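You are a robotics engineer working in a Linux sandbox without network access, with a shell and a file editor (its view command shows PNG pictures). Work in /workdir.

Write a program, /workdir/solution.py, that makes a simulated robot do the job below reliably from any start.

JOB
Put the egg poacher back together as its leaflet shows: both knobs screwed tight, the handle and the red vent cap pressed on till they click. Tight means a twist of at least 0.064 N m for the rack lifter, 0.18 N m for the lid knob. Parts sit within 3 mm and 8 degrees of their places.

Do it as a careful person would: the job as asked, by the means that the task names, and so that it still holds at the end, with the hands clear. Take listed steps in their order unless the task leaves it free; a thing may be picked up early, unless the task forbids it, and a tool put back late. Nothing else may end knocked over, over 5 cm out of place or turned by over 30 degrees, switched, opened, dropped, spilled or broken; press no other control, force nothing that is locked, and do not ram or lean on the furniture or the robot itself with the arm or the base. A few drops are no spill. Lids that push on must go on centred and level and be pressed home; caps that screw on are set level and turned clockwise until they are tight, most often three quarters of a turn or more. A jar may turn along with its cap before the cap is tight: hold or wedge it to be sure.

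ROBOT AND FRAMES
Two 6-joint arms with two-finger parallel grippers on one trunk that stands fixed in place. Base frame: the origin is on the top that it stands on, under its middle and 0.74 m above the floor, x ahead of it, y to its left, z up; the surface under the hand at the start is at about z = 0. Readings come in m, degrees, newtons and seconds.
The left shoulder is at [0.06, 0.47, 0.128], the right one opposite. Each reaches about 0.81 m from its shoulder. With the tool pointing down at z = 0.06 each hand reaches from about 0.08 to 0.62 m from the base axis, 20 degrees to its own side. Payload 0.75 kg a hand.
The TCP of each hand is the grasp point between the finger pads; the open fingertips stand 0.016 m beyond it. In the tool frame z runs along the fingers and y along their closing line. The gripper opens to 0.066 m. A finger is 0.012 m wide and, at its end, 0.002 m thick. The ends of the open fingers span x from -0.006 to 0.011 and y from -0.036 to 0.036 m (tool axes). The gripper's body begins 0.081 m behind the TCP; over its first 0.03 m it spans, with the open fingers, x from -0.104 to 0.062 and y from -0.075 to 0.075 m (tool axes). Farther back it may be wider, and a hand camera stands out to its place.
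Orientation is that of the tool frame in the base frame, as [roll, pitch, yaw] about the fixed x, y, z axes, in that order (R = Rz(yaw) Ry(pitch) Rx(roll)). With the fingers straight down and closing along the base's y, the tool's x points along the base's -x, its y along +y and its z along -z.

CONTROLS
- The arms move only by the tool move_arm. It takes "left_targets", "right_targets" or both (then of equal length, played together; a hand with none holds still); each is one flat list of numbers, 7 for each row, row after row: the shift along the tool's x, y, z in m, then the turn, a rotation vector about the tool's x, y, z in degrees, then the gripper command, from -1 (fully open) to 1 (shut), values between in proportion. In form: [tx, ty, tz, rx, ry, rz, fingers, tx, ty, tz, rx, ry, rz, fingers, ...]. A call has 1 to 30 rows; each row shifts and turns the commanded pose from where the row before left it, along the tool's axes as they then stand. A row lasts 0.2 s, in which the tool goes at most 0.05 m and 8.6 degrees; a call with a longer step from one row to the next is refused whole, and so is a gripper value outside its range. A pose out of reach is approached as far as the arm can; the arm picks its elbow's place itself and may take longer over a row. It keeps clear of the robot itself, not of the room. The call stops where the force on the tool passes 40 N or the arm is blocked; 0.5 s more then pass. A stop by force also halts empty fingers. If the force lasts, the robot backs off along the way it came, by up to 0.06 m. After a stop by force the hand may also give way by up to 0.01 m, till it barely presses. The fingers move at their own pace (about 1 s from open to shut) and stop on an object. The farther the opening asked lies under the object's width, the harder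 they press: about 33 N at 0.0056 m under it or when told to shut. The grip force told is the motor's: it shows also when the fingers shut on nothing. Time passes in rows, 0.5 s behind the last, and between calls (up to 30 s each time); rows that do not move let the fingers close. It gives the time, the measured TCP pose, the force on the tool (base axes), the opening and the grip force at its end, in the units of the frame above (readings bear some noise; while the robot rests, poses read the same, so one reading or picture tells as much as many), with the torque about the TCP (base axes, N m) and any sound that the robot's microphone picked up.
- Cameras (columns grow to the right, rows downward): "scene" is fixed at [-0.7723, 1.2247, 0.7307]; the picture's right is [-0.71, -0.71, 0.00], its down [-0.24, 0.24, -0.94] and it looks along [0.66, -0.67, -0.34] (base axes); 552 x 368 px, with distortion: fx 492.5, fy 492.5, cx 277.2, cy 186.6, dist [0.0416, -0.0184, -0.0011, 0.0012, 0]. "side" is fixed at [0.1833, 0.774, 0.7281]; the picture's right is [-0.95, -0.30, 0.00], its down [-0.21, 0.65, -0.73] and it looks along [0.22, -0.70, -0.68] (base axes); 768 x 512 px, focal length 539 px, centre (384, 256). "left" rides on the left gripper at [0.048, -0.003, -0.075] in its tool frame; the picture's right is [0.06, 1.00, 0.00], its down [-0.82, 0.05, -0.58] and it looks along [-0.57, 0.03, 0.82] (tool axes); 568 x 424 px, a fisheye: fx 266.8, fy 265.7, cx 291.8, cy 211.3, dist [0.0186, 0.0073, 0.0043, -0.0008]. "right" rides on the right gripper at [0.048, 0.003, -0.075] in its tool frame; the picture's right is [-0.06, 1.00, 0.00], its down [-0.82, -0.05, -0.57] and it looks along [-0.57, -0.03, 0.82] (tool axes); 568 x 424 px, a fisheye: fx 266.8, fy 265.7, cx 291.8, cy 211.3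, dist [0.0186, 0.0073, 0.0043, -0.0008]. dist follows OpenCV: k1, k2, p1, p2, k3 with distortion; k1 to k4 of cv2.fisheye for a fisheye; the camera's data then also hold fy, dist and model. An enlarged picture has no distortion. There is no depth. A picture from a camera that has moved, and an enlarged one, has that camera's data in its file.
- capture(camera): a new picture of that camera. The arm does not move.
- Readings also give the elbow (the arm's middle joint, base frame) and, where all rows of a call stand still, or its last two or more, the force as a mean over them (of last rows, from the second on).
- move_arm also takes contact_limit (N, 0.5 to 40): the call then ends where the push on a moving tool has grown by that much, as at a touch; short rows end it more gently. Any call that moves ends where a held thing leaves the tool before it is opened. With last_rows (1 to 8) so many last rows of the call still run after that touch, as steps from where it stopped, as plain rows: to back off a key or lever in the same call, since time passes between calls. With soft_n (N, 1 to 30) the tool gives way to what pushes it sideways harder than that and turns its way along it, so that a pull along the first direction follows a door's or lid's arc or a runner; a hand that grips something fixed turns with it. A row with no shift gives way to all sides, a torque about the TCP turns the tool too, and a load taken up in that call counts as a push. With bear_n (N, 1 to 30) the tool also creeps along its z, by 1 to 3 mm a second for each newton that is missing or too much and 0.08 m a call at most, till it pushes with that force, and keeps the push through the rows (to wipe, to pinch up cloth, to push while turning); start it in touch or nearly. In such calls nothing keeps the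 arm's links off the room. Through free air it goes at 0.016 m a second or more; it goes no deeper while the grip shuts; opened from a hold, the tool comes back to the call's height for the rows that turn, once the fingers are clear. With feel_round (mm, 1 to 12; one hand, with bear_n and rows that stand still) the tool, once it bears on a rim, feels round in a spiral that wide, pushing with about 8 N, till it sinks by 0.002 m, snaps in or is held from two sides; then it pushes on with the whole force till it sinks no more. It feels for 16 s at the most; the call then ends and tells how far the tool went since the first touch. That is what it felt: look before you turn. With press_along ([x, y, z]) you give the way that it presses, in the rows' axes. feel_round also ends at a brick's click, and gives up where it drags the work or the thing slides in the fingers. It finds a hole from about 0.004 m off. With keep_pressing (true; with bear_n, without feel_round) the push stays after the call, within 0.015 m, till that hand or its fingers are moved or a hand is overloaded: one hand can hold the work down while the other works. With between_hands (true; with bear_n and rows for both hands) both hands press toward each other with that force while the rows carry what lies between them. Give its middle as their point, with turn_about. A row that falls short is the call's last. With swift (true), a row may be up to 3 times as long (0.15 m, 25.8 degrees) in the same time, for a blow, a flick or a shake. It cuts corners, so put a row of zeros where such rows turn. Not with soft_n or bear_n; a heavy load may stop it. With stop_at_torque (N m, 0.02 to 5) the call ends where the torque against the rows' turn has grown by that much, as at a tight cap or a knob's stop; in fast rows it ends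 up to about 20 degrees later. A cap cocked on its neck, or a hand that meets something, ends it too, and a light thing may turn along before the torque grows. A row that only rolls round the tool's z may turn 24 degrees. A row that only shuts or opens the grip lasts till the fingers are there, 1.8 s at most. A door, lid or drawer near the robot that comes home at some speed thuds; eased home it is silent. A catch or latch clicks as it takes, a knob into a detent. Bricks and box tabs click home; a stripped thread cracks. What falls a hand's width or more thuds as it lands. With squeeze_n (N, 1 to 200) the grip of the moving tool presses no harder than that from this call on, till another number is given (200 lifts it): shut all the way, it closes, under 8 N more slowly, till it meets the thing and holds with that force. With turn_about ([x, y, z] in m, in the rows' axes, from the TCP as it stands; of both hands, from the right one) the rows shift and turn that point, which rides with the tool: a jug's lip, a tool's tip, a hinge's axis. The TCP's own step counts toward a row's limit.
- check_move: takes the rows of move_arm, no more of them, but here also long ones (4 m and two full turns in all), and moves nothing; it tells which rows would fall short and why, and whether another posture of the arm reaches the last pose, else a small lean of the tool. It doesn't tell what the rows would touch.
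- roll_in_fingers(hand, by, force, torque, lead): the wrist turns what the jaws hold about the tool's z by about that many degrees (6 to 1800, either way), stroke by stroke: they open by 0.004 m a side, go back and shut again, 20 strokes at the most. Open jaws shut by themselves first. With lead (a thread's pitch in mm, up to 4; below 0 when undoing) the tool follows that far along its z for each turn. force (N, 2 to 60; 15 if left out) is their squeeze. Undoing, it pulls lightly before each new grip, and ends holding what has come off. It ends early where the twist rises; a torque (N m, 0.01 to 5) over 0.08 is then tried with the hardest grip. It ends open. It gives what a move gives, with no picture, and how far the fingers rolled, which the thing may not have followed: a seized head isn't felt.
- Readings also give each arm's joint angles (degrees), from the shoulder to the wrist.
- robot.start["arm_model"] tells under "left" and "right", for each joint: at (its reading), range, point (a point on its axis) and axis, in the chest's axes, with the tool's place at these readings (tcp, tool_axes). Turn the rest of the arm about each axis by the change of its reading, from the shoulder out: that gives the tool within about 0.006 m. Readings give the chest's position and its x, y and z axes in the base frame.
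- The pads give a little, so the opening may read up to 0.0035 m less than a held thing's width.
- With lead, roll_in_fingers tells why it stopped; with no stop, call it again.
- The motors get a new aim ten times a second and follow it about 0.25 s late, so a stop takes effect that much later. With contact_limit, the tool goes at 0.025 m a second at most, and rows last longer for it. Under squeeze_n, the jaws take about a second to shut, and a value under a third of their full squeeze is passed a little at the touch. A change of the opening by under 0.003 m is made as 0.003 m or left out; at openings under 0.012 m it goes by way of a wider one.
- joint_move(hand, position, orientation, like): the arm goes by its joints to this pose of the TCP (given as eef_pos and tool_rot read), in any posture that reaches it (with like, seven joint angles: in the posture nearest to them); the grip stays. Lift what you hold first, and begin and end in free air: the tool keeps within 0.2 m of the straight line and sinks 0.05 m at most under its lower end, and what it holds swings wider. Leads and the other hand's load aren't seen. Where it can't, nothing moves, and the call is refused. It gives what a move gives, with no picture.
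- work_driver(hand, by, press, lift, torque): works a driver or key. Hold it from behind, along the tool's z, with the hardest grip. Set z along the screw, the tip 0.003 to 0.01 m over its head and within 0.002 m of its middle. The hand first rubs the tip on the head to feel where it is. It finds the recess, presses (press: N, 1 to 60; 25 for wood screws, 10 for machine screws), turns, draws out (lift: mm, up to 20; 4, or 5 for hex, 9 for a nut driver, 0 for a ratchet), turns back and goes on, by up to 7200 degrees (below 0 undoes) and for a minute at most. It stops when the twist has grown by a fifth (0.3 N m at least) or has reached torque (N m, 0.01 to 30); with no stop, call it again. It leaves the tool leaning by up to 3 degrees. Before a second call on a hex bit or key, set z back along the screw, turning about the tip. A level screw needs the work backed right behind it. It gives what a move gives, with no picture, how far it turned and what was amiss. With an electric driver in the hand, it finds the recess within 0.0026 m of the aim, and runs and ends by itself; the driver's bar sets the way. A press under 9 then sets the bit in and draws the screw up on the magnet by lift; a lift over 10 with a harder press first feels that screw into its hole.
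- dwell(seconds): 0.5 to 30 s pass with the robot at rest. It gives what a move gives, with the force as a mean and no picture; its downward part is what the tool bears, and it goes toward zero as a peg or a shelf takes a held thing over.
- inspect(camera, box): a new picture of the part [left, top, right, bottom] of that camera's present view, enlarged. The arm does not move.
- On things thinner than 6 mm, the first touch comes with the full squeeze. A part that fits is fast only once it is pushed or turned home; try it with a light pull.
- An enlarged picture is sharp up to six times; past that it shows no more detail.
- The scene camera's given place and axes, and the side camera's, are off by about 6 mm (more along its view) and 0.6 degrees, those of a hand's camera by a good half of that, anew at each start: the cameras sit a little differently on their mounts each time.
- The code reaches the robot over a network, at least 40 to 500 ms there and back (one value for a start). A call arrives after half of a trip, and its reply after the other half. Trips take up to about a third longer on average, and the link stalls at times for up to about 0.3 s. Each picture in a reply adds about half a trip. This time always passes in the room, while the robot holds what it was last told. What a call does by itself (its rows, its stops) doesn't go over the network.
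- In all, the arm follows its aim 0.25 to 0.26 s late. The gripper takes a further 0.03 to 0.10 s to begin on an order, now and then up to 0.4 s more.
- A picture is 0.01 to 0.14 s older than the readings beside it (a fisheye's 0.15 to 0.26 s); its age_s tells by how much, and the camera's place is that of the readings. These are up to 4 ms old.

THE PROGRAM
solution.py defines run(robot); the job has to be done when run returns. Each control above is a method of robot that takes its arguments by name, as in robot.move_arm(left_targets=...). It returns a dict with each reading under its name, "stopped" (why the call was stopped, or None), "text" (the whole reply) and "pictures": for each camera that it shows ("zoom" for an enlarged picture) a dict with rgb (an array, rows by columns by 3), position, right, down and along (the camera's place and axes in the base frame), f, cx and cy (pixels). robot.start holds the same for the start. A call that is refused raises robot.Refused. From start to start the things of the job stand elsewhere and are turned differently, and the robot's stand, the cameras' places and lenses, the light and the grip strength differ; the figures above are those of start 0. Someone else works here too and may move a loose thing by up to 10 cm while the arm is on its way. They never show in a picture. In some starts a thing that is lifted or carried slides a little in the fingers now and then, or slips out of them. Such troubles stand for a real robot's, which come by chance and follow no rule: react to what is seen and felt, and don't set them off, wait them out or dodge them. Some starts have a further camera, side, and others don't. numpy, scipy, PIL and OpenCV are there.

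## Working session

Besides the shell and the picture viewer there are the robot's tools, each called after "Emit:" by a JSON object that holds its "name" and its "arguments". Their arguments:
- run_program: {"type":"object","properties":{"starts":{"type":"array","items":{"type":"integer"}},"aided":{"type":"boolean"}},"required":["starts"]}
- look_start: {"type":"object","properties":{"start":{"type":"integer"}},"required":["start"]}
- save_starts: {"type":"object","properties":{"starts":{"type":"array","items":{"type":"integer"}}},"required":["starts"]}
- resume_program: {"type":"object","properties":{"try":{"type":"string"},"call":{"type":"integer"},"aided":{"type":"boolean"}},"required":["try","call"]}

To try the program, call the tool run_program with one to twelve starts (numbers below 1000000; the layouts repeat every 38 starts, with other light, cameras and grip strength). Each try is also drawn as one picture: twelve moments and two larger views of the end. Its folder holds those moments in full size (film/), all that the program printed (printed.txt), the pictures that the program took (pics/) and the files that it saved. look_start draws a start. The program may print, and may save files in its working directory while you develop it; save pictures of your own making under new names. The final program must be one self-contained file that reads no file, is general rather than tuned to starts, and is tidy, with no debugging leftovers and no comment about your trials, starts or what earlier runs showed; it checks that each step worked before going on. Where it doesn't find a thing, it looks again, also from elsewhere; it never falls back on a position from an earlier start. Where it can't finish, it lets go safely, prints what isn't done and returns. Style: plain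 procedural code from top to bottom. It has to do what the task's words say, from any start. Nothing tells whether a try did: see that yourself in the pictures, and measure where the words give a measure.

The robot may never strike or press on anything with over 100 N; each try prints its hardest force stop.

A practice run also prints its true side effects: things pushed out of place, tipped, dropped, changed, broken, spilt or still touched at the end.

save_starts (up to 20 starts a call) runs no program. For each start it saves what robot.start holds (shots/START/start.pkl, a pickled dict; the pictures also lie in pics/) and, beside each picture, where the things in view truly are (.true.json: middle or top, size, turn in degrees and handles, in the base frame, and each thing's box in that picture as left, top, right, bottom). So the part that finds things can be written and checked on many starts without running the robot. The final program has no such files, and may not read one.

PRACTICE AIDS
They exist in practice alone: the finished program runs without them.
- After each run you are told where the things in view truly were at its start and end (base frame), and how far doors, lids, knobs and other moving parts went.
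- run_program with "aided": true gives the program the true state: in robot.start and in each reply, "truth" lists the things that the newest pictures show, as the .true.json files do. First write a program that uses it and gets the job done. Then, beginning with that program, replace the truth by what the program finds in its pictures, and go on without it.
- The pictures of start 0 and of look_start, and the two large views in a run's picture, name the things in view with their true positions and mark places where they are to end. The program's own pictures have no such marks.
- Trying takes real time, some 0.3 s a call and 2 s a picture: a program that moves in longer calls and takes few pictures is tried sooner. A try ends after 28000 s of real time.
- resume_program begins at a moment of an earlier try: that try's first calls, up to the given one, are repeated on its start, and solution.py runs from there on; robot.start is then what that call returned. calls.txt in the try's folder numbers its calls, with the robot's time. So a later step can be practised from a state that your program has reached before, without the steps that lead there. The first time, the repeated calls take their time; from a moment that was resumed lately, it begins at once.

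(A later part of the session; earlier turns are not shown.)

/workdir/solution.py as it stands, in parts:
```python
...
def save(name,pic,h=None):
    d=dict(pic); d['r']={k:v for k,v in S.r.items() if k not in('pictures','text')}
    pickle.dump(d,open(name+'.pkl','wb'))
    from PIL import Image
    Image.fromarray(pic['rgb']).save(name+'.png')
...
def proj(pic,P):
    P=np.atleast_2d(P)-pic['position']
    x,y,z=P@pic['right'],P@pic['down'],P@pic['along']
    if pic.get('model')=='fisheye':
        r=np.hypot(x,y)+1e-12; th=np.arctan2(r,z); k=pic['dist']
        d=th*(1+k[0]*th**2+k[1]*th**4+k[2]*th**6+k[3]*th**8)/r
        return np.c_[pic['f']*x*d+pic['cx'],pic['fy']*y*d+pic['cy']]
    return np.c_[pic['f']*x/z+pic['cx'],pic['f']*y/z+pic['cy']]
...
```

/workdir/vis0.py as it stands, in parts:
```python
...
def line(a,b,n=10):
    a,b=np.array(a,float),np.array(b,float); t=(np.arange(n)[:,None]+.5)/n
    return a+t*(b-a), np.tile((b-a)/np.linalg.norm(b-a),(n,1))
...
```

View /workdir/tmp/a.png

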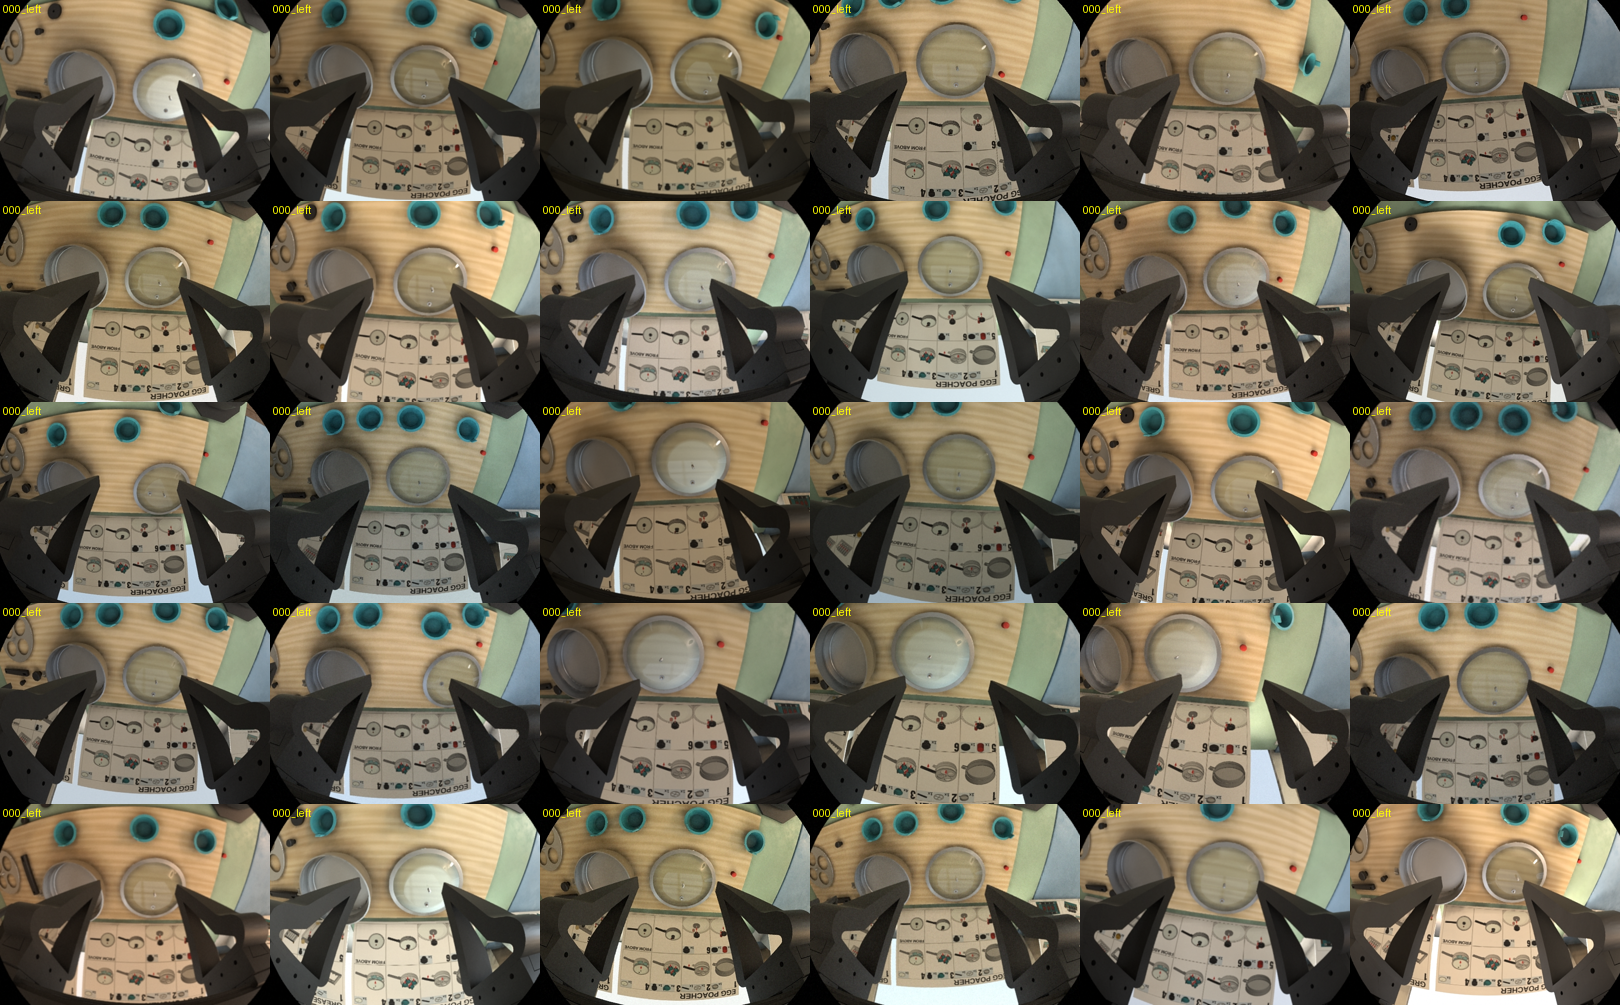

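```bash
mkdir -p /workdir/src; cd /workdir
cat > src/10_head.py <<'EOF'
"""Assembles the egg poacher in the order of its leaflet.

Lengths are in m and angles in radians.  A pose is a 4 x 4 matrix.  The arms' readings are
corrected by a calibration made at the start, so all poses here are true base-frame poses.
"""
from types import SimpleNamespace

import cv2
import numpy as np
from scipy.spatial.transform import Rotation

MM = 0.001
DEG = np.pi / 180
HANDS = ("right", "left")
SHOULDER = {"left": np.array([0.06, 0.47, 0.128]), "right": np.array([0.06, -0.47, 0.128])}
UPPER_ARM, FOREARM, WRIST_TO_TCP = 0.30585, 0.3, 0.1998
FULL_OPENING = 0.066
TIP = 0.016                     # the fingertips lie this far beyond the TCP

state = SimpleNamespace()


class Trouble(Exception):
    """A step did not work; the message says what was found."""


# ---------------------------------------------------------------- poses and kinematics

def shift(x, y=0.0, z=0.0):
    pose = np.eye(4)
    pose[:3, 3] = x if np.ndim(x) else (x, y, z)
    return pose


def turn(x, y=0.0, z=0.0):
    """The pose of a rotation vector."""
    pose = np.eye(4)
    pose[:3, :3] = cv2.Rodrigues(np.array(x if np.ndim(x) else (x, y, z), float))[0]
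    return pose


def spin(angle):
    return turn(0, 0, angle)


def inverse(pose):
    return np.linalg.inv(pose)


def place_of(pose):
    return pose[:3, 3].copy()


def apply(pose, points):
    return np.asarray(points) @ pose[:3, :3].T + pose[:3, 3]


def rotation_vector(pose):
    return Rotation.from_matrix(pose[:3, :3]).as_rotvec()


def wrap(angle, period=2 * np.pi):
    return (angle + period / 2) % period - period / 2


def bearing(vector):
    return np.arctan2(vector[1], vector[0])


def norm(vector):
    return np.linalg.norm(vector, axis=-1)


def tilt_onto(axis):
    """The rotation vector that takes +z to this unit vector by the shortest way."""
    side = np.array([-axis[1], axis[0], 0.0])
    if norm(side) < 1e-9:
        return np.array([0.0, 0.0 if axis[2] > 0 else np.pi, 0.0])
    return side / norm(side) * np.arctan2(norm(side), axis[2])


def tilt_of(pose):
    return norm(tilt_onto(pose[:3, 2]))


def yaw_of(pose):
    return bearing((turn(-tilt_onto(pose[:3, 2])) @ pose)[:3, 0])


DOWN = turn(0, np.pi, 0)


def tool_at(place, yaw, lean=0.0):
    """Fingers down, the camera looking toward yaw; lean swings the fingertips that way."""
    return shift(place) @ spin(yaw) @ turn(0, -lean, 0) @ DOWN


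def forward(hand, q):
    return (shift(SHOULDER[hand]) @ spin(q[0]) @ turn(0, q[1], 0) @ shift(0, 0, UPPER_ARM)
            @ turn(0, q[2], 0) @ shift(0, 0, FOREARM) @ spin(q[3]) @ turn(0, q[4], 0)
            @ spin(q[5]) @ shift(0, 0, WRIST_TO_TCP))


def wrist_from_shoulder(hand, pose):
    return place_of(pose) - WRIST_TO_TCP * pose[:3, 2] - SHOULDER[hand]


def joints_for(hand, pose):
    wrist = wrist_from_shoulder(hand, pose)
    span = np.clip(norm(wrist), 0.05, UPPER_ARM + FOREARM - 1e-5)
    lift = np.arccos((UPPER_ARM ** 2 + span ** 2 - FOREARM ** 2) / (2 * UPPER_ARM * span))
    elbow = np.arccos((span ** 2 - UPPER_ARM ** 2 - FOREARM ** 2) / (2 * UPPER_ARM * FOREARM))
    shoulder = np.arctan2(norm(wrist[:2]), wrist[2]) - lift
    rest = (spin(bearing(wrist)) @ turn(0, shoulder + elbow, 0)).T @ pose
    return np.array([bearing(wrist), shoulder, elbow, bearing(rest[:3, 2]),
                     np.arccos(np.clip(rest[2, 2], -1, 1)), np.arctan2(rest[2, 1], -rest[2, 0])])


def with_offsets(hand, pose, offsets):
    """Where the tool gets to from this pose if each joint turns on by its offset."""
    q = joints_for(hand, pose)
    return forward(hand, q + offsets) @ inverse(forward(hand, q)) @ pose


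def read_pose(reply, hand):
    pose = shift(reply[hand + "_eef_pos"])
    pose[:3, :3] = Rotation.from_euler("xyz", reply[hand + "_tool_rot"], degrees=True).as_matrix()
    return pose


def tool(hand):
    return with_offsets(hand, read_pose(state.reply, hand), state.arm[hand].offsets)


def opening(hand):
    return state.reply[hand + "_width"]


EOF
cat > src/20_motion.py <<'EOF'
# ---------------------------------------------------------------- moving

def send(hand, steps, **options):
    """Plays pose steps (tool axes) as rows; tells whether all of them ran."""
    rows = [[*step[:3, 3], *rotation_vector(step) / DEG, state.arm[hand].grip] for step in steps]
    for first in range(0, len(rows), 30):
        flat = [float(value) for row in rows[first:first + 30] for value in row]
        state.reply = state.robot.move_arm(**{hand + "_targets": flat}, **options)
        if state.reply["stopped"]:
            return False
    return True


def polar(hand, pose):
    """A pose as bearing, distance and height from the shoulder, lean and wrist roll."""
    out = place_of(pose) - SHOULDER[hand]
    local = spin(-bearing(out)) @ pose @ DOWN
    return np.array([bearing(out), norm(out[:2]), out[2], *tilt_onto(local[:3, 2])[:2], yaw_of(local)])


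def from_polar(hand, p):
    return (shift(SHOULDER[hand]) @ spin(p[0]) @ shift(p[1], 0, p[2])
            @ turn(p[3], p[4], 0) @ spin(p[5]) @ DOWN)


def steps_to(hand, goal, pace):
    """The steps to a pose; they swing round the shoulder and never cross the wrist's stop."""
    a = polar(hand, read_pose(state.reply, hand))
    b = polar(hand, with_offsets(hand, goal, -state.arm[hand].offsets))
    d = b - a
    length = norm(np.array([d[0] * max(a[1], b[1]), d[1], d[2]]))
    angle = norm(np.array([d[3], d[4], abs(d[0] + d[5])])) + abs(d[0]) * norm(b[3:5])
    count = int(max(length / pace, angle / (7.5 * DEG))) + 1
    path = [from_polar(hand, a + d * k / count) for k in range(count + 1)]
    return [inverse(here) @ there for here, there in zip(path, path[1:])]


def move(hand, goal, within=5 * MM, pace=0.04, tries=4):
    """Goes to a pose, making up for the joints' friction till the tool is near enough."""
    for _ in range(tries):
        if not send(hand, steps_to(hand, goal, pace)):
            raise Trouble(f"the {hand} arm was stopped: {state.reply['stopped']}")
        miss = inverse(goal) @ tool(hand)
        if norm(place_of(miss)) < within and norm(rotation_vector(miss)) < 1.5 * DEG:
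            break


def nudge(hand, by, rotate=(0, 0, 0), rows=1, **options):
    """Shifts and turns the tool a little (base axes); tells whether that ran to its end."""
    axes = tool(hand)[:3, :3].T
    step = shift(axes @ by / rows) @ turn(axes @ rotate / rows)
    return send(hand, [step] * rows, **options)


def set_fingers(hand, width, squeeze=200):
    """Opens to this width; width 0 shuts the fingers with that squeeze."""
    state.arm[hand].grip = float(np.clip(1 - 2 * width / FULL_OPENING, -1, 1))
    send(hand, [np.eye(4)] * 2, squeeze_n=squeeze)


def correction(hand, goal):
    """The shift and the turn (base axes) that the tool lacks to this pose."""
    now = tool(hand)
    return place_of(goal) - place_of(now), rotation_vector(goal @ inverse(now))


def centre_on(hand, goal, within=0.5 * MM, tries=6):
    """Brings the tool onto the vertical through the goal; its height may drift."""
    for _ in range(tries):
        by, rotate = correction(hand, goal)
        if norm(by[:2]) < within and norm(rotate) < 1.2 * DEG:
            break
        nudge(hand, by * [0.7, 0.7, 0], 0.4 * rotate)


def sink_to(hand, goal, short=1.2 * MM, most=25):
    """Lowers the tool to the goal in small corrected steps; tells whether it got that low."""
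    stuck = 0.0
    for _ in range(most):
        by, rotate = correction(hand, goal)
        if by[2] > -short:
            return True
        if stuck > 0.016:
            return False
        drop = min(0.012, max(2 * MM, -0.5 * by[2]))
        if not nudge(hand, by * [0.6, 0.6, 0] - [0, 0, drop], 0.3 * rotate, rows=2):
            return False
        sunk = correction(hand, goal)[0][2] - by[2]
        stuck = stuck + drop - sunk if sunk < 0.3 * drop else 0.0
    return False


EOF
cat > src/30_vision.py <<'EOF'
# ---------------------------------------------------------------- pictures

def to_pixels(view, points):
    """Camera-frame points to pixels."""
    x, y, z = np.moveaxis(points, -1, 0)
    if view.dist is None:
        scale = 1 / np.maximum(z, 1e-3)
    else:
        radius = np.hypot(x, y) + 1e-12
        angle = np.arctan2(radius, z)
        scale = angle * np.polyval([*view.dist[::-1], 1], angle ** 2) / radius
    return np.stack([x * scale, y * scale], -1) * view.focal + view.centre


def make_view(hand, picture, width):
    camera = shift(picture["position"])
    axes = np.c_[picture["right"], picture["down"], picture["along"]]
    camera[:3, :3] = Rotation.from_matrix(axes).as_matrix()
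    view = SimpleNamespace(
        hand=hand, read_camera=camera, width=width, rgb=picture["rgb"], dist=picture.get("dist"),
        focal=np.array([picture["f"], picture.get("fy", picture["f"])]),
        centre=np.array([picture["cx"], picture["cy"]]),
        image=cv2.GaussianBlur(np.sqrt(picture["rgb"].astype(np.float32) + 8), (0, 0), 0.7))
    return view


def locate_view(view):
    """Gives a view its true poses and the mask of what the fingers and the lens leave free."""
    arm = state.arm[view.hand]
    view.tool = with_offsets(view.hand, view.read_camera @ inverse(arm.read_mount), arm.offsets)
    view.camera = view.tool @ arm.mount
    hidden = paint(view, finger_solids(view.width), inverse(arm.mount))
    if view.dist is not None:
        v, u = np.indices(hidden.shape)
        hidden[np.hypot(u - view.centre[0], v - view.centre[1]) > 1.07 * view.focal[0]] = 1
    margin = 2 * int(view.focal[0] * 0.008) + 1
    view.free = cv2.dilate(hidden, np.ones((margin, margin), np.uint8)) == 0
    view.free[[0, 1, -2, -1]] = view.free[:, [0, 1, -2, -1]] = False
    return view


def look(hand):
    """A new wide picture."""
    picture = state.robot.capture(camera=hand)["pictures"][hand]
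    return locate_view(make_view(hand, picture, opening(hand)))


def look_at(hand, place, radius):
    """A new enlarged picture of a ball round this place."""
    arm = state.arm[hand]
    seen = apply(inverse(tool(hand) @ arm.mount), place)
    height, width = arm.lens.rgb.shape[:2]
    half = np.clip(arm.lens.focal[0] * np.arctan(radius / norm(seen)), 35, 190)
    u, v = np.clip(to_pixels(arm.lens, seen), half, [width - half, height - half])
    box = [round(float(edge)) for edge in (u - half, v - half, u + half, v + half)]
    picture = state.robot.inspect(camera=hand, box=box)["pictures"]["zoom"]
    return locate_view(make_view(hand, picture, opening(hand)))


def sample(image, pixels):
    pixels = pixels.astype(np.float32)
    return cv2.remap(image, pixels[..., 0], pixels[..., 1], cv2.INTER_LINEAR,
                     borderMode=cv2.BORDER_REPLICATE)


def is_free(view, pixels):
    u = np.clip(np.round(pixels[..., 0]), 0, view.free.shape[1] - 1).astype(int)
    v = np.clip(np.round(pixels[..., 1]), 0, view.free.shape[0] - 1).astype(int)
    return view.free[v, u]


def hull(points):
    """The indices of a convex solid's outline, clockwise on the picture (camera-frame points)."""
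    flat = points[:, :2] / np.maximum(points[:, 2:], 2 * MM)
    return cv2.convexHull(flat.astype(np.float32), returnPoints=False)[:, 0], flat


def paint(view, solids, pose):
    """The mask of convex solids that lie at this pose in the camera's frame."""
    mask = np.zeros(view.rgb.shape[:2], np.uint8)
    for solid in solids:
        points = apply(pose, solid)
        corners = points[hull(points)[0]]
        along = np.linspace(0, 1, 6, endpoint=False)[:, None, None]
        border = (corners + along * (np.roll(corners, -1, 0) - corners)).swapaxes(0, 1)
        pixels = np.clip(to_pixels(view, border.reshape(-1, 3)), -4000, 4000)
        cv2.fillPoly(mask, [np.round(pixels * 8).astype(np.int32)], 1, shift=3)
    return mask


def outline(shape, pose):
    """Points and tangents on a shape's edges as a camera sees them, and which are its outline."""
    points, tangents = [np.zeros((0, 3))], [np.zeros((0, 3))]
    hulls = [hull(apply(pose, solid)) for solid in shape.solids]
    for solid, (order, _) in zip(shape.solids, hulls):
        corners = solid[np.r_[order, order[0]]]
        run = np.r_[0, np.cumsum(norm(np.diff(corners, axis=0)))]
        at = np.arange(shape.spacing / 2, run[-1], shape.spacing)
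        edge = np.searchsorted(run, at) - 1
        way = (corners[edge + 1] - corners[edge]) / np.diff(run)[edge, None]
        spots = corners[edge] + way * (at - run[edge])[:, None]
        seen = apply(pose, spots)
        keep = seen[:, 2] > 0.02
        for other, (border, flat) in zip(shape.solids, hulls):
            if other is not solid:
                side = np.roll(flat[border], -1, 0) - flat[border]
                gap = (seen[:, :2] / seen[:, 2:])[:, None] - flat[border]
                depth = (side[:, 0] * gap[..., 1] - side[:, 1] * gap[..., 0]) / (norm(side) + 1e-12)
                keep &= depth.min(1) < -0.001
        points.append(spots[keep])
        tangents.append(way[keep])
    count = sum(map(len, points))
    points = np.vstack(points + [line[0] for line in shape.lines])
    tangents = np.vstack(tangents + [line[1] for line in shape.lines])
    return points, tangents, np.arange(len(points)) < count


def find_edges(view, shape, pose, window):
    """Seeks the picture's edges across a shape's edges, up to window (m) away from them."""
    points, tangents, outer = outline(shape, pose)
    seen = apply(pose, points)
    pixels = to_pixels(view, seen)
    keep = is_free(view, pixels) & (seen[:, 2] > 0.02)
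    if not keep.any():
        return None
    points, pixels, outer, seen = points[keep], pixels[keep], outer[keep], seen[keep]
    along = to_pixels(view, apply(pose, points + 1e-4 * tangents[keep])) - pixels
    along /= norm(along)[:, None] + 1e-12
    across = np.c_[along[:, 1], -along[:, 0]]
    reach = max(1.5, window * view.focal[0] / np.median(norm(seen)))
    stride = max(0.5, reach / 16)
    offsets = np.arange(-reach - 2 * stride, reach + 2.1 * stride, stride)
    spots = pixels[:, None] + offsets[:, None] * across[:, None]
    profile = sum(sample(view.image, spots + side * along[:, None]) for side in (-2, 0, 2)) / 3
    fall = (profile[:, :-2] - profile[:, 2:]) / np.sqrt(2 * stride)
    strength = norm(fall)
    if shape.tint is not None:
        strength[outer] = fall[outer] @ shape.tint
    strength *= is_free(view, spots[:, 1:-1])
    offsets = offsets[1:-1]
    before, here, after = strength[:, :-2], strength[:, 1:-1], strength[:, 2:]
    merit = np.minimum(here, 1.0) * (here > before) * (here >= after)
    best = (merit * np.exp(-(offsets[1:-1] / reach) ** 2)).argmax(1)
    a, b, c, found = (each[np.arange(len(best)), best] for each in (before, here, after, merit))
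    miss = offsets[best + 1] + stride * (a - c) / (2 * np.minimum(a - 2 * b + c, -1e-6))
    return SimpleNamespace(points=points, across=across, reach=reach, miss=miss,
                           pixels=pixels + miss[:, None] * across,
                           weight=np.clip((found - shape.faint) / shape.faint, 0, 1))


def fit(sights, spread, windows):
    """Fits parameters, zero to begin with and known to within spread, to the pictures' edges.

    sights(x) lists each view with a shape and that shape's pose in the camera's frame.
    Returns the parameters and the share of the edges in sight that were found in their place.
    """
    spread = np.array(spread, float)
    x, share = np.zeros(len(spread)), 0.0
    for window in windows:
        now = sights(x * spread)
        nearby = [sights((x + 1e-3 * unit) * spread) for unit in np.eye(len(x))]
        slopes, misses, weights = [np.zeros((0, len(x)))], [np.zeros(0)], [np.zeros(0)]
        for k, (view, shape, pose) in enumerate(now):
            edges = find_edges(view, shape, pose, window)
            if edges is None:
                continue
            pixels = to_pixels(view, np.array(
                [apply(each[k][2], edges.points) for each in [now] + nearby]))
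            slopes.append(((pixels[1:] - pixels[0]) * edges.across).sum(2).T * 3e3 / edges.reach)
            misses.append(3 * edges.miss / edges.reach)
            weights.append(edges.weight)
        slope, miss, weight = np.vstack(slopes), np.concatenate(misses), np.concatenate(weights)
        step = np.zeros(len(x))
        for _ in range(6):
            trust = 0.3 * weight / (1 + (miss - slope @ step) ** 2) ** 2
            step = np.linalg.solve(slope.T * trust @ slope + np.eye(len(x)),
                                   slope.T * trust @ miss - x)
        x += step
        share = np.sum((abs(miss - slope @ step) < 1.5) * (weight > 0.3)) / max(len(miss), 25)
    return x * spread, share


def displaced(pose, x):
    """A pose shifted by x[:3] and turned about its own origin by x[3:6] (base axes)."""
    return shift(place_of(pose) + x[:3]) @ turn(x[3:6]) @ shift(-place_of(pose)) @ pose


def fit_pose(views, shape, pose, spread, windows):
    """Refines a shape's pose; spread is how well its x, y, z, tilt and yaw are known."""
    side, height, tilt, yaw = spread
    x, share = fit(lambda x: [(v, shape, inverse(v.camera) @ displaced(pose, x)) for v in views],
                   [side, side, height, tilt, tilt, yaw], windows)
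    return displaced(pose, x), share


EOF
cat > src/25_shapes.py <<'EOF'
# ---------------------------------------------------------------- what things look like (in mm)

DARK = -np.ones(3) / np.sqrt(3)
REDDISH = np.array([1.0, -1.0, 0.0])
TEAL = np.array([-1.0, 0.5, 0.5])


def round_solid(*rings, sides=36, at=(0, 0)):
    """The convex solid round circles given as (radius, height)."""
    angle = np.arange(sides) * 2 * np.pi / sides
    return MM * np.vstack([np.c_[at[0] + r * np.cos(angle), at[1] + r * np.sin(angle),
                                 np.full(sides, z)] for r, z in rings])


def box_solid(xs, ys, zs):
    return MM * np.array([(x, y, z) for x in xs for y in ys for z in zs], float)


def circle(radius, height, count, at=(0, 0)):
    points = round_solid((radius, height), sides=count, at=at)
    angle = np.arange(count) * 2 * np.pi / count
    return points, np.c_[-np.sin(angle), np.cos(angle), np.zeros(count)]


def polyline(corners, spacing):
    points, tangents = [], []
    for a, b in zip(np.array(corners[:-1], float), np.array(corners[1:], float)):
        count = max(1, round(norm(b - a) / spacing))
        points += [a + (b - a) * (k + 0.5) / count for k in range(count)]
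        tangents += [(b - a) / norm(b - a)] * count
    return MM * np.array(points), np.array(tangents)


def make_shape(solids=(), lines=(), tint=None, spacing=1.0, faint=0.12):
    """Convex solids that give the outline, further edges, and the colour inside the outline."""
    return SimpleNamespace(solids=solids, lines=lines, tint=tint, spacing=spacing * MM, faint=faint)


def finger_solids(width):
    tip = [(9.0, -0.1, 16), (9.0, 1.6, 16), (-1.2, -0.1, 16), (-1.2, 1.6, 16),
           (19.7, 27, -40), (19.7, 0, -40), (-23, 0, -40), (-23, 27, -40)]
    root = box_solid((-70, 17), (0, 60), (-60, -28))
    return [(solid + [0, width / 2, 0]) * [1, side, 1]
            for solid in (MM * np.array(tip), root) for side in (1, -1)]


def fingertip_shape(width):
    corners = np.array([(13.9, 13.3, -10), (8.95, 1.53, 16), (8.95, -0.13, 16), (-1.15, -0.13, 16),
                        (-10.25, 2.44, -10)]) + [0, width / MM / 2, 0]
    return make_shape(lines=[polyline(corners * [1, side, 1], 1.0) for side in (1, -1)], faint=0.2)


BOARD_SIZE = np.array([0.175, 0.44])
BOARD_TOP = 0.012
BOARD = make_shape([box_solid((-175, 175), (-440, 440), (0, 12))], tint=REDDISH, spacing=8, faint=0.06)


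EOF
cat > src/40_calib.py <<'EOF'
# ---------------------------------------------------------------- calibration

def begin(robot):
    state.robot, state.reply, state.arm = robot, robot.start, {}
    for hand in HANDS:
        lens = make_view(hand, robot.start["pictures"][hand], opening(hand))
        mount = inverse(read_pose(robot.start, hand)) @ lens.read_camera
        state.arm[hand] = SimpleNamespace(offsets=np.zeros(6), grip=-1.0, lens=lens,
                                          read_mount=mount, mount=mount)
    state.board = shift(0.35, 0, 0)


def calibrate_mount(hand, views):
    """Finds where the camera sits on the hand from the outline of the fingertips."""
    arm = state.arm[hand]
    darkest = max(views, key=lambda view: view.focal[0])
    for view in views:
        view.free = np.ones_like(view.free)

    def sights(x):
        return [(v, fingertip_shape(v.width), inverse(shift(start + x) @ arm.mount)) for v in views]

    best = (-1, None)
    for start in 4 * MM * np.array([(x, y, 0) for x in (0, -1, 1) for y in (0, -1, 1)]):
        x, share = fit(sights, [4 * MM] * 3, MM * np.array([4, 3, 2, 1, 0.5, 0.5]))
        if share > best[0] + 0.02:
            best = (share, start + x)
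    arm.mount = shift(best[1]) @ arm.mount
    return best[0]


def calibrate_joints(hand, views):
    """Finds the joints' zero errors from the board's outline; returns the board's pose, too."""
    arm = state.arm[hand]
    read_tools = [view.read_camera @ inverse(arm.read_mount) for view in views]
    tip = shift(apply(inverse(arm.mount), [0.004, 0, TIP]))

    def unpack(x):
        return x[:6], arm.mount @ tip @ turn(x[6:9]) @ inverse(tip), state.board @ shift(x[9], x[10]) @ spin(x[11])

    def sights(x):
        offsets, mount, board = unpack(x)
        return [(view, BOARD, inverse(with_offsets(hand, read, offsets) @ mount) @ board)
                for view, read in zip(views, read_tools)]

    spread = [*DEG * np.array([1, 0.7, 0.7, 3, 3, 3, 0.4, 0.4, 0.4]), 0.02, 0.04, 2 * DEG]
    x, share = fit(sights, spread, MM * np.array([70, 60, 45, 30, 20, 12, 8, 5, 3, 2, 2]))
    arm.offsets, arm.mount, board = unpack(x)
    return board, share


EOF
cat > build.sh <<'EOF'
#!/bin/bash
cd /workdir; cat src/*.py > core.py; cat core.py "$@" > solution.py; python3 -c "import ast;ast.parse(open('solution.py').read())"
EOF
chmod +x build.sh; ./build.sh
cat > dev.py <<'EOF'
import pickle, glob, json, sys, time
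sys.path.insert(0,'/workdir')
from core import *
import core
np.set_printoptions(suppress=True,linewidth=200,precision=2)
def load(f): return pickle.load(open(f,'rb'))
def fake(s): begin(SimpleNamespace(start=load(f'/workdir/shots/{s}/start.pkl')))
def oldview(f,h):
    p=load(f); return locate_view(make_view(h,p,p['r'][h+'_width']))
def truths(s):
    th={}
    for f in sorted(glob.glob(f'/workdir/shots/{s}/pics/*.true.json')):
        for t in json.load(open(f))['things']: th[(t['name'],tuple(t['centre']))]=t
    return list(th.values())
def overlay(view,items,sc=1,mask=True,local=False):
    im=cv2.resize(view.rgb,None,fx=sc,fy=sc,interpolation=cv2.INTER_CUBIC)
    if mask:
        for c in cv2.findContours(cv2.resize(view.free.astype(np.uint8),None,fx=sc,fy=sc),cv2.RETR_LIST,cv2.CHAIN_APPROX_NONE)[0]: cv2.polylines(im,[c],True,(0,120,255),1)
    for shape,pose in items:
        T=pose if local else inverse(view.camera)@pose
        uv=to_pixels(view,apply(T,outline(shape,T)[0]))
        for u,v in uv[is_free(view,uv)]: cv2.circle(im,(int(((u+.5)*sc-.5)*16),int(((v+.5)*sc-.5)*16)),12,(255,0,255),-1,cv2.LINE_AA,4)
    return im
def sheet(ims,out='/workdir/tmp/a.png',cols=3,w=None):
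    w=w or ims[0].shape[1]; ims=[cv2.resize(i,(w,int(i.shape[0]*w/i.shape[1])),interpolation=cv2.INTER_AREA) for i in ims]; h=max(i.shape[0] for i in ims)
    W=np.zeros((h*((len(ims)+cols-1)//cols),w*cols,3),np.uint8)
    for k,i in enumerate(ims): W[k//cols*h:k//cols*h+i.shape[0],k%cols*w:k%cols*w+w]=i
    cv2.imwrite(out,W[...,::-1])
EOF
cat > tmp/t1.py <<'EOF'
import sys; sys.path.insert(0,'/workdir')
from dev import *
ims=[]
for s in (1,5):
    fake(s)
    for h,o in (('right',0),('left',23)):
      m0=state.arm[h].mount
      for sel in ((9,21,22,3,18,14),range(23)):
        state.arm[h].mount=m0; state.arm[h].offsets=np.zeros(6)
        V=[oldview(f'runs/007_start{s}/cal{i+o:02d}_{h}.pkl',h) for i in sel]
        t=time.time(); a=calibrate_mount(h,V[:4]); mm=(place_of(state.arm[h].mount)-place_of(m0))/MM
        V=[locate_view(v) for v in V]
        b,sh=calibrate_joints(h,V); V=[locate_view(v) for v in V]
        print(s,h,round(a,2),mm,round(sh,2),state.arm[h].offsets/DEG,place_of(b)/MM,round(yaw_of(b)/DEG,2),round(time.time()-t,1))
      ims+=[overlay(V[21],[(BOARD,b)])]
ims+=[overlay(oldview('runs/007_start5/fing_left_3.pkl','left'),[]),overlay(oldview('runs/007_start5/fingz_left_5.pkl','left'),[])[:424]]
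sheet(ims)
EOF
python3 tmp/t1.py
```

```text
1 right 0.98 [-0.77  6.13  3.28] 0.64 [ 0.47  0.27 -0.18 -3.38 -2.49 -1.  ] [363.98   9.27   0.  ] -0.84 0.7
1 right 0.98 [-0.78  6.14  3.33] 0.47 [ 0.29  0.77 -1.14 -3.21 -1.9  -1.8 ] [362.94  10.83   0.  ] -0.21 1.4
1 left 0.97 [-2.89  1.62  1.12] 0.68 [-0.51 -0.08  0.19  3.85  0.7   2.48] [355.17  21.64   0.  ] 1.38 0.7
1 left 0.96 [-2.89  1.63  1.14] 0.56 [-0.37  0.29 -0.58  3.85  1.05  3.17] [355.29  21.56   0.  ] 0.78 1.3
5 right 0.73 [4.15 1.27 0.42] 0.81 [ 0.09 -0.26  0.35  1.21 -2.49 -0.86] [355.47  18.45   0.  ] -0.13 0.7
5 right 0.71 [ 3.94  1.28 -0.55] 0.59 [-0.02 -0.16 -0.01  1.26 -2.1  -1.32] [354.36  17.14   0.  ] 0.24 1.3
5 left 0.97 [-0.38  2.84 -1.65] 0.77 [-0.16  0.01  0.18  0.3   0.54  1.31] [348.6   15.08   0.  ] 0.55 0.7
5 left 0.96 [-0.39  2.84 -1.62] 0.55 [-0.02 -0.05 -0.16  0.33  0.59  1.92] [349.08  14.26   0.  ] -0.03 1.3
```

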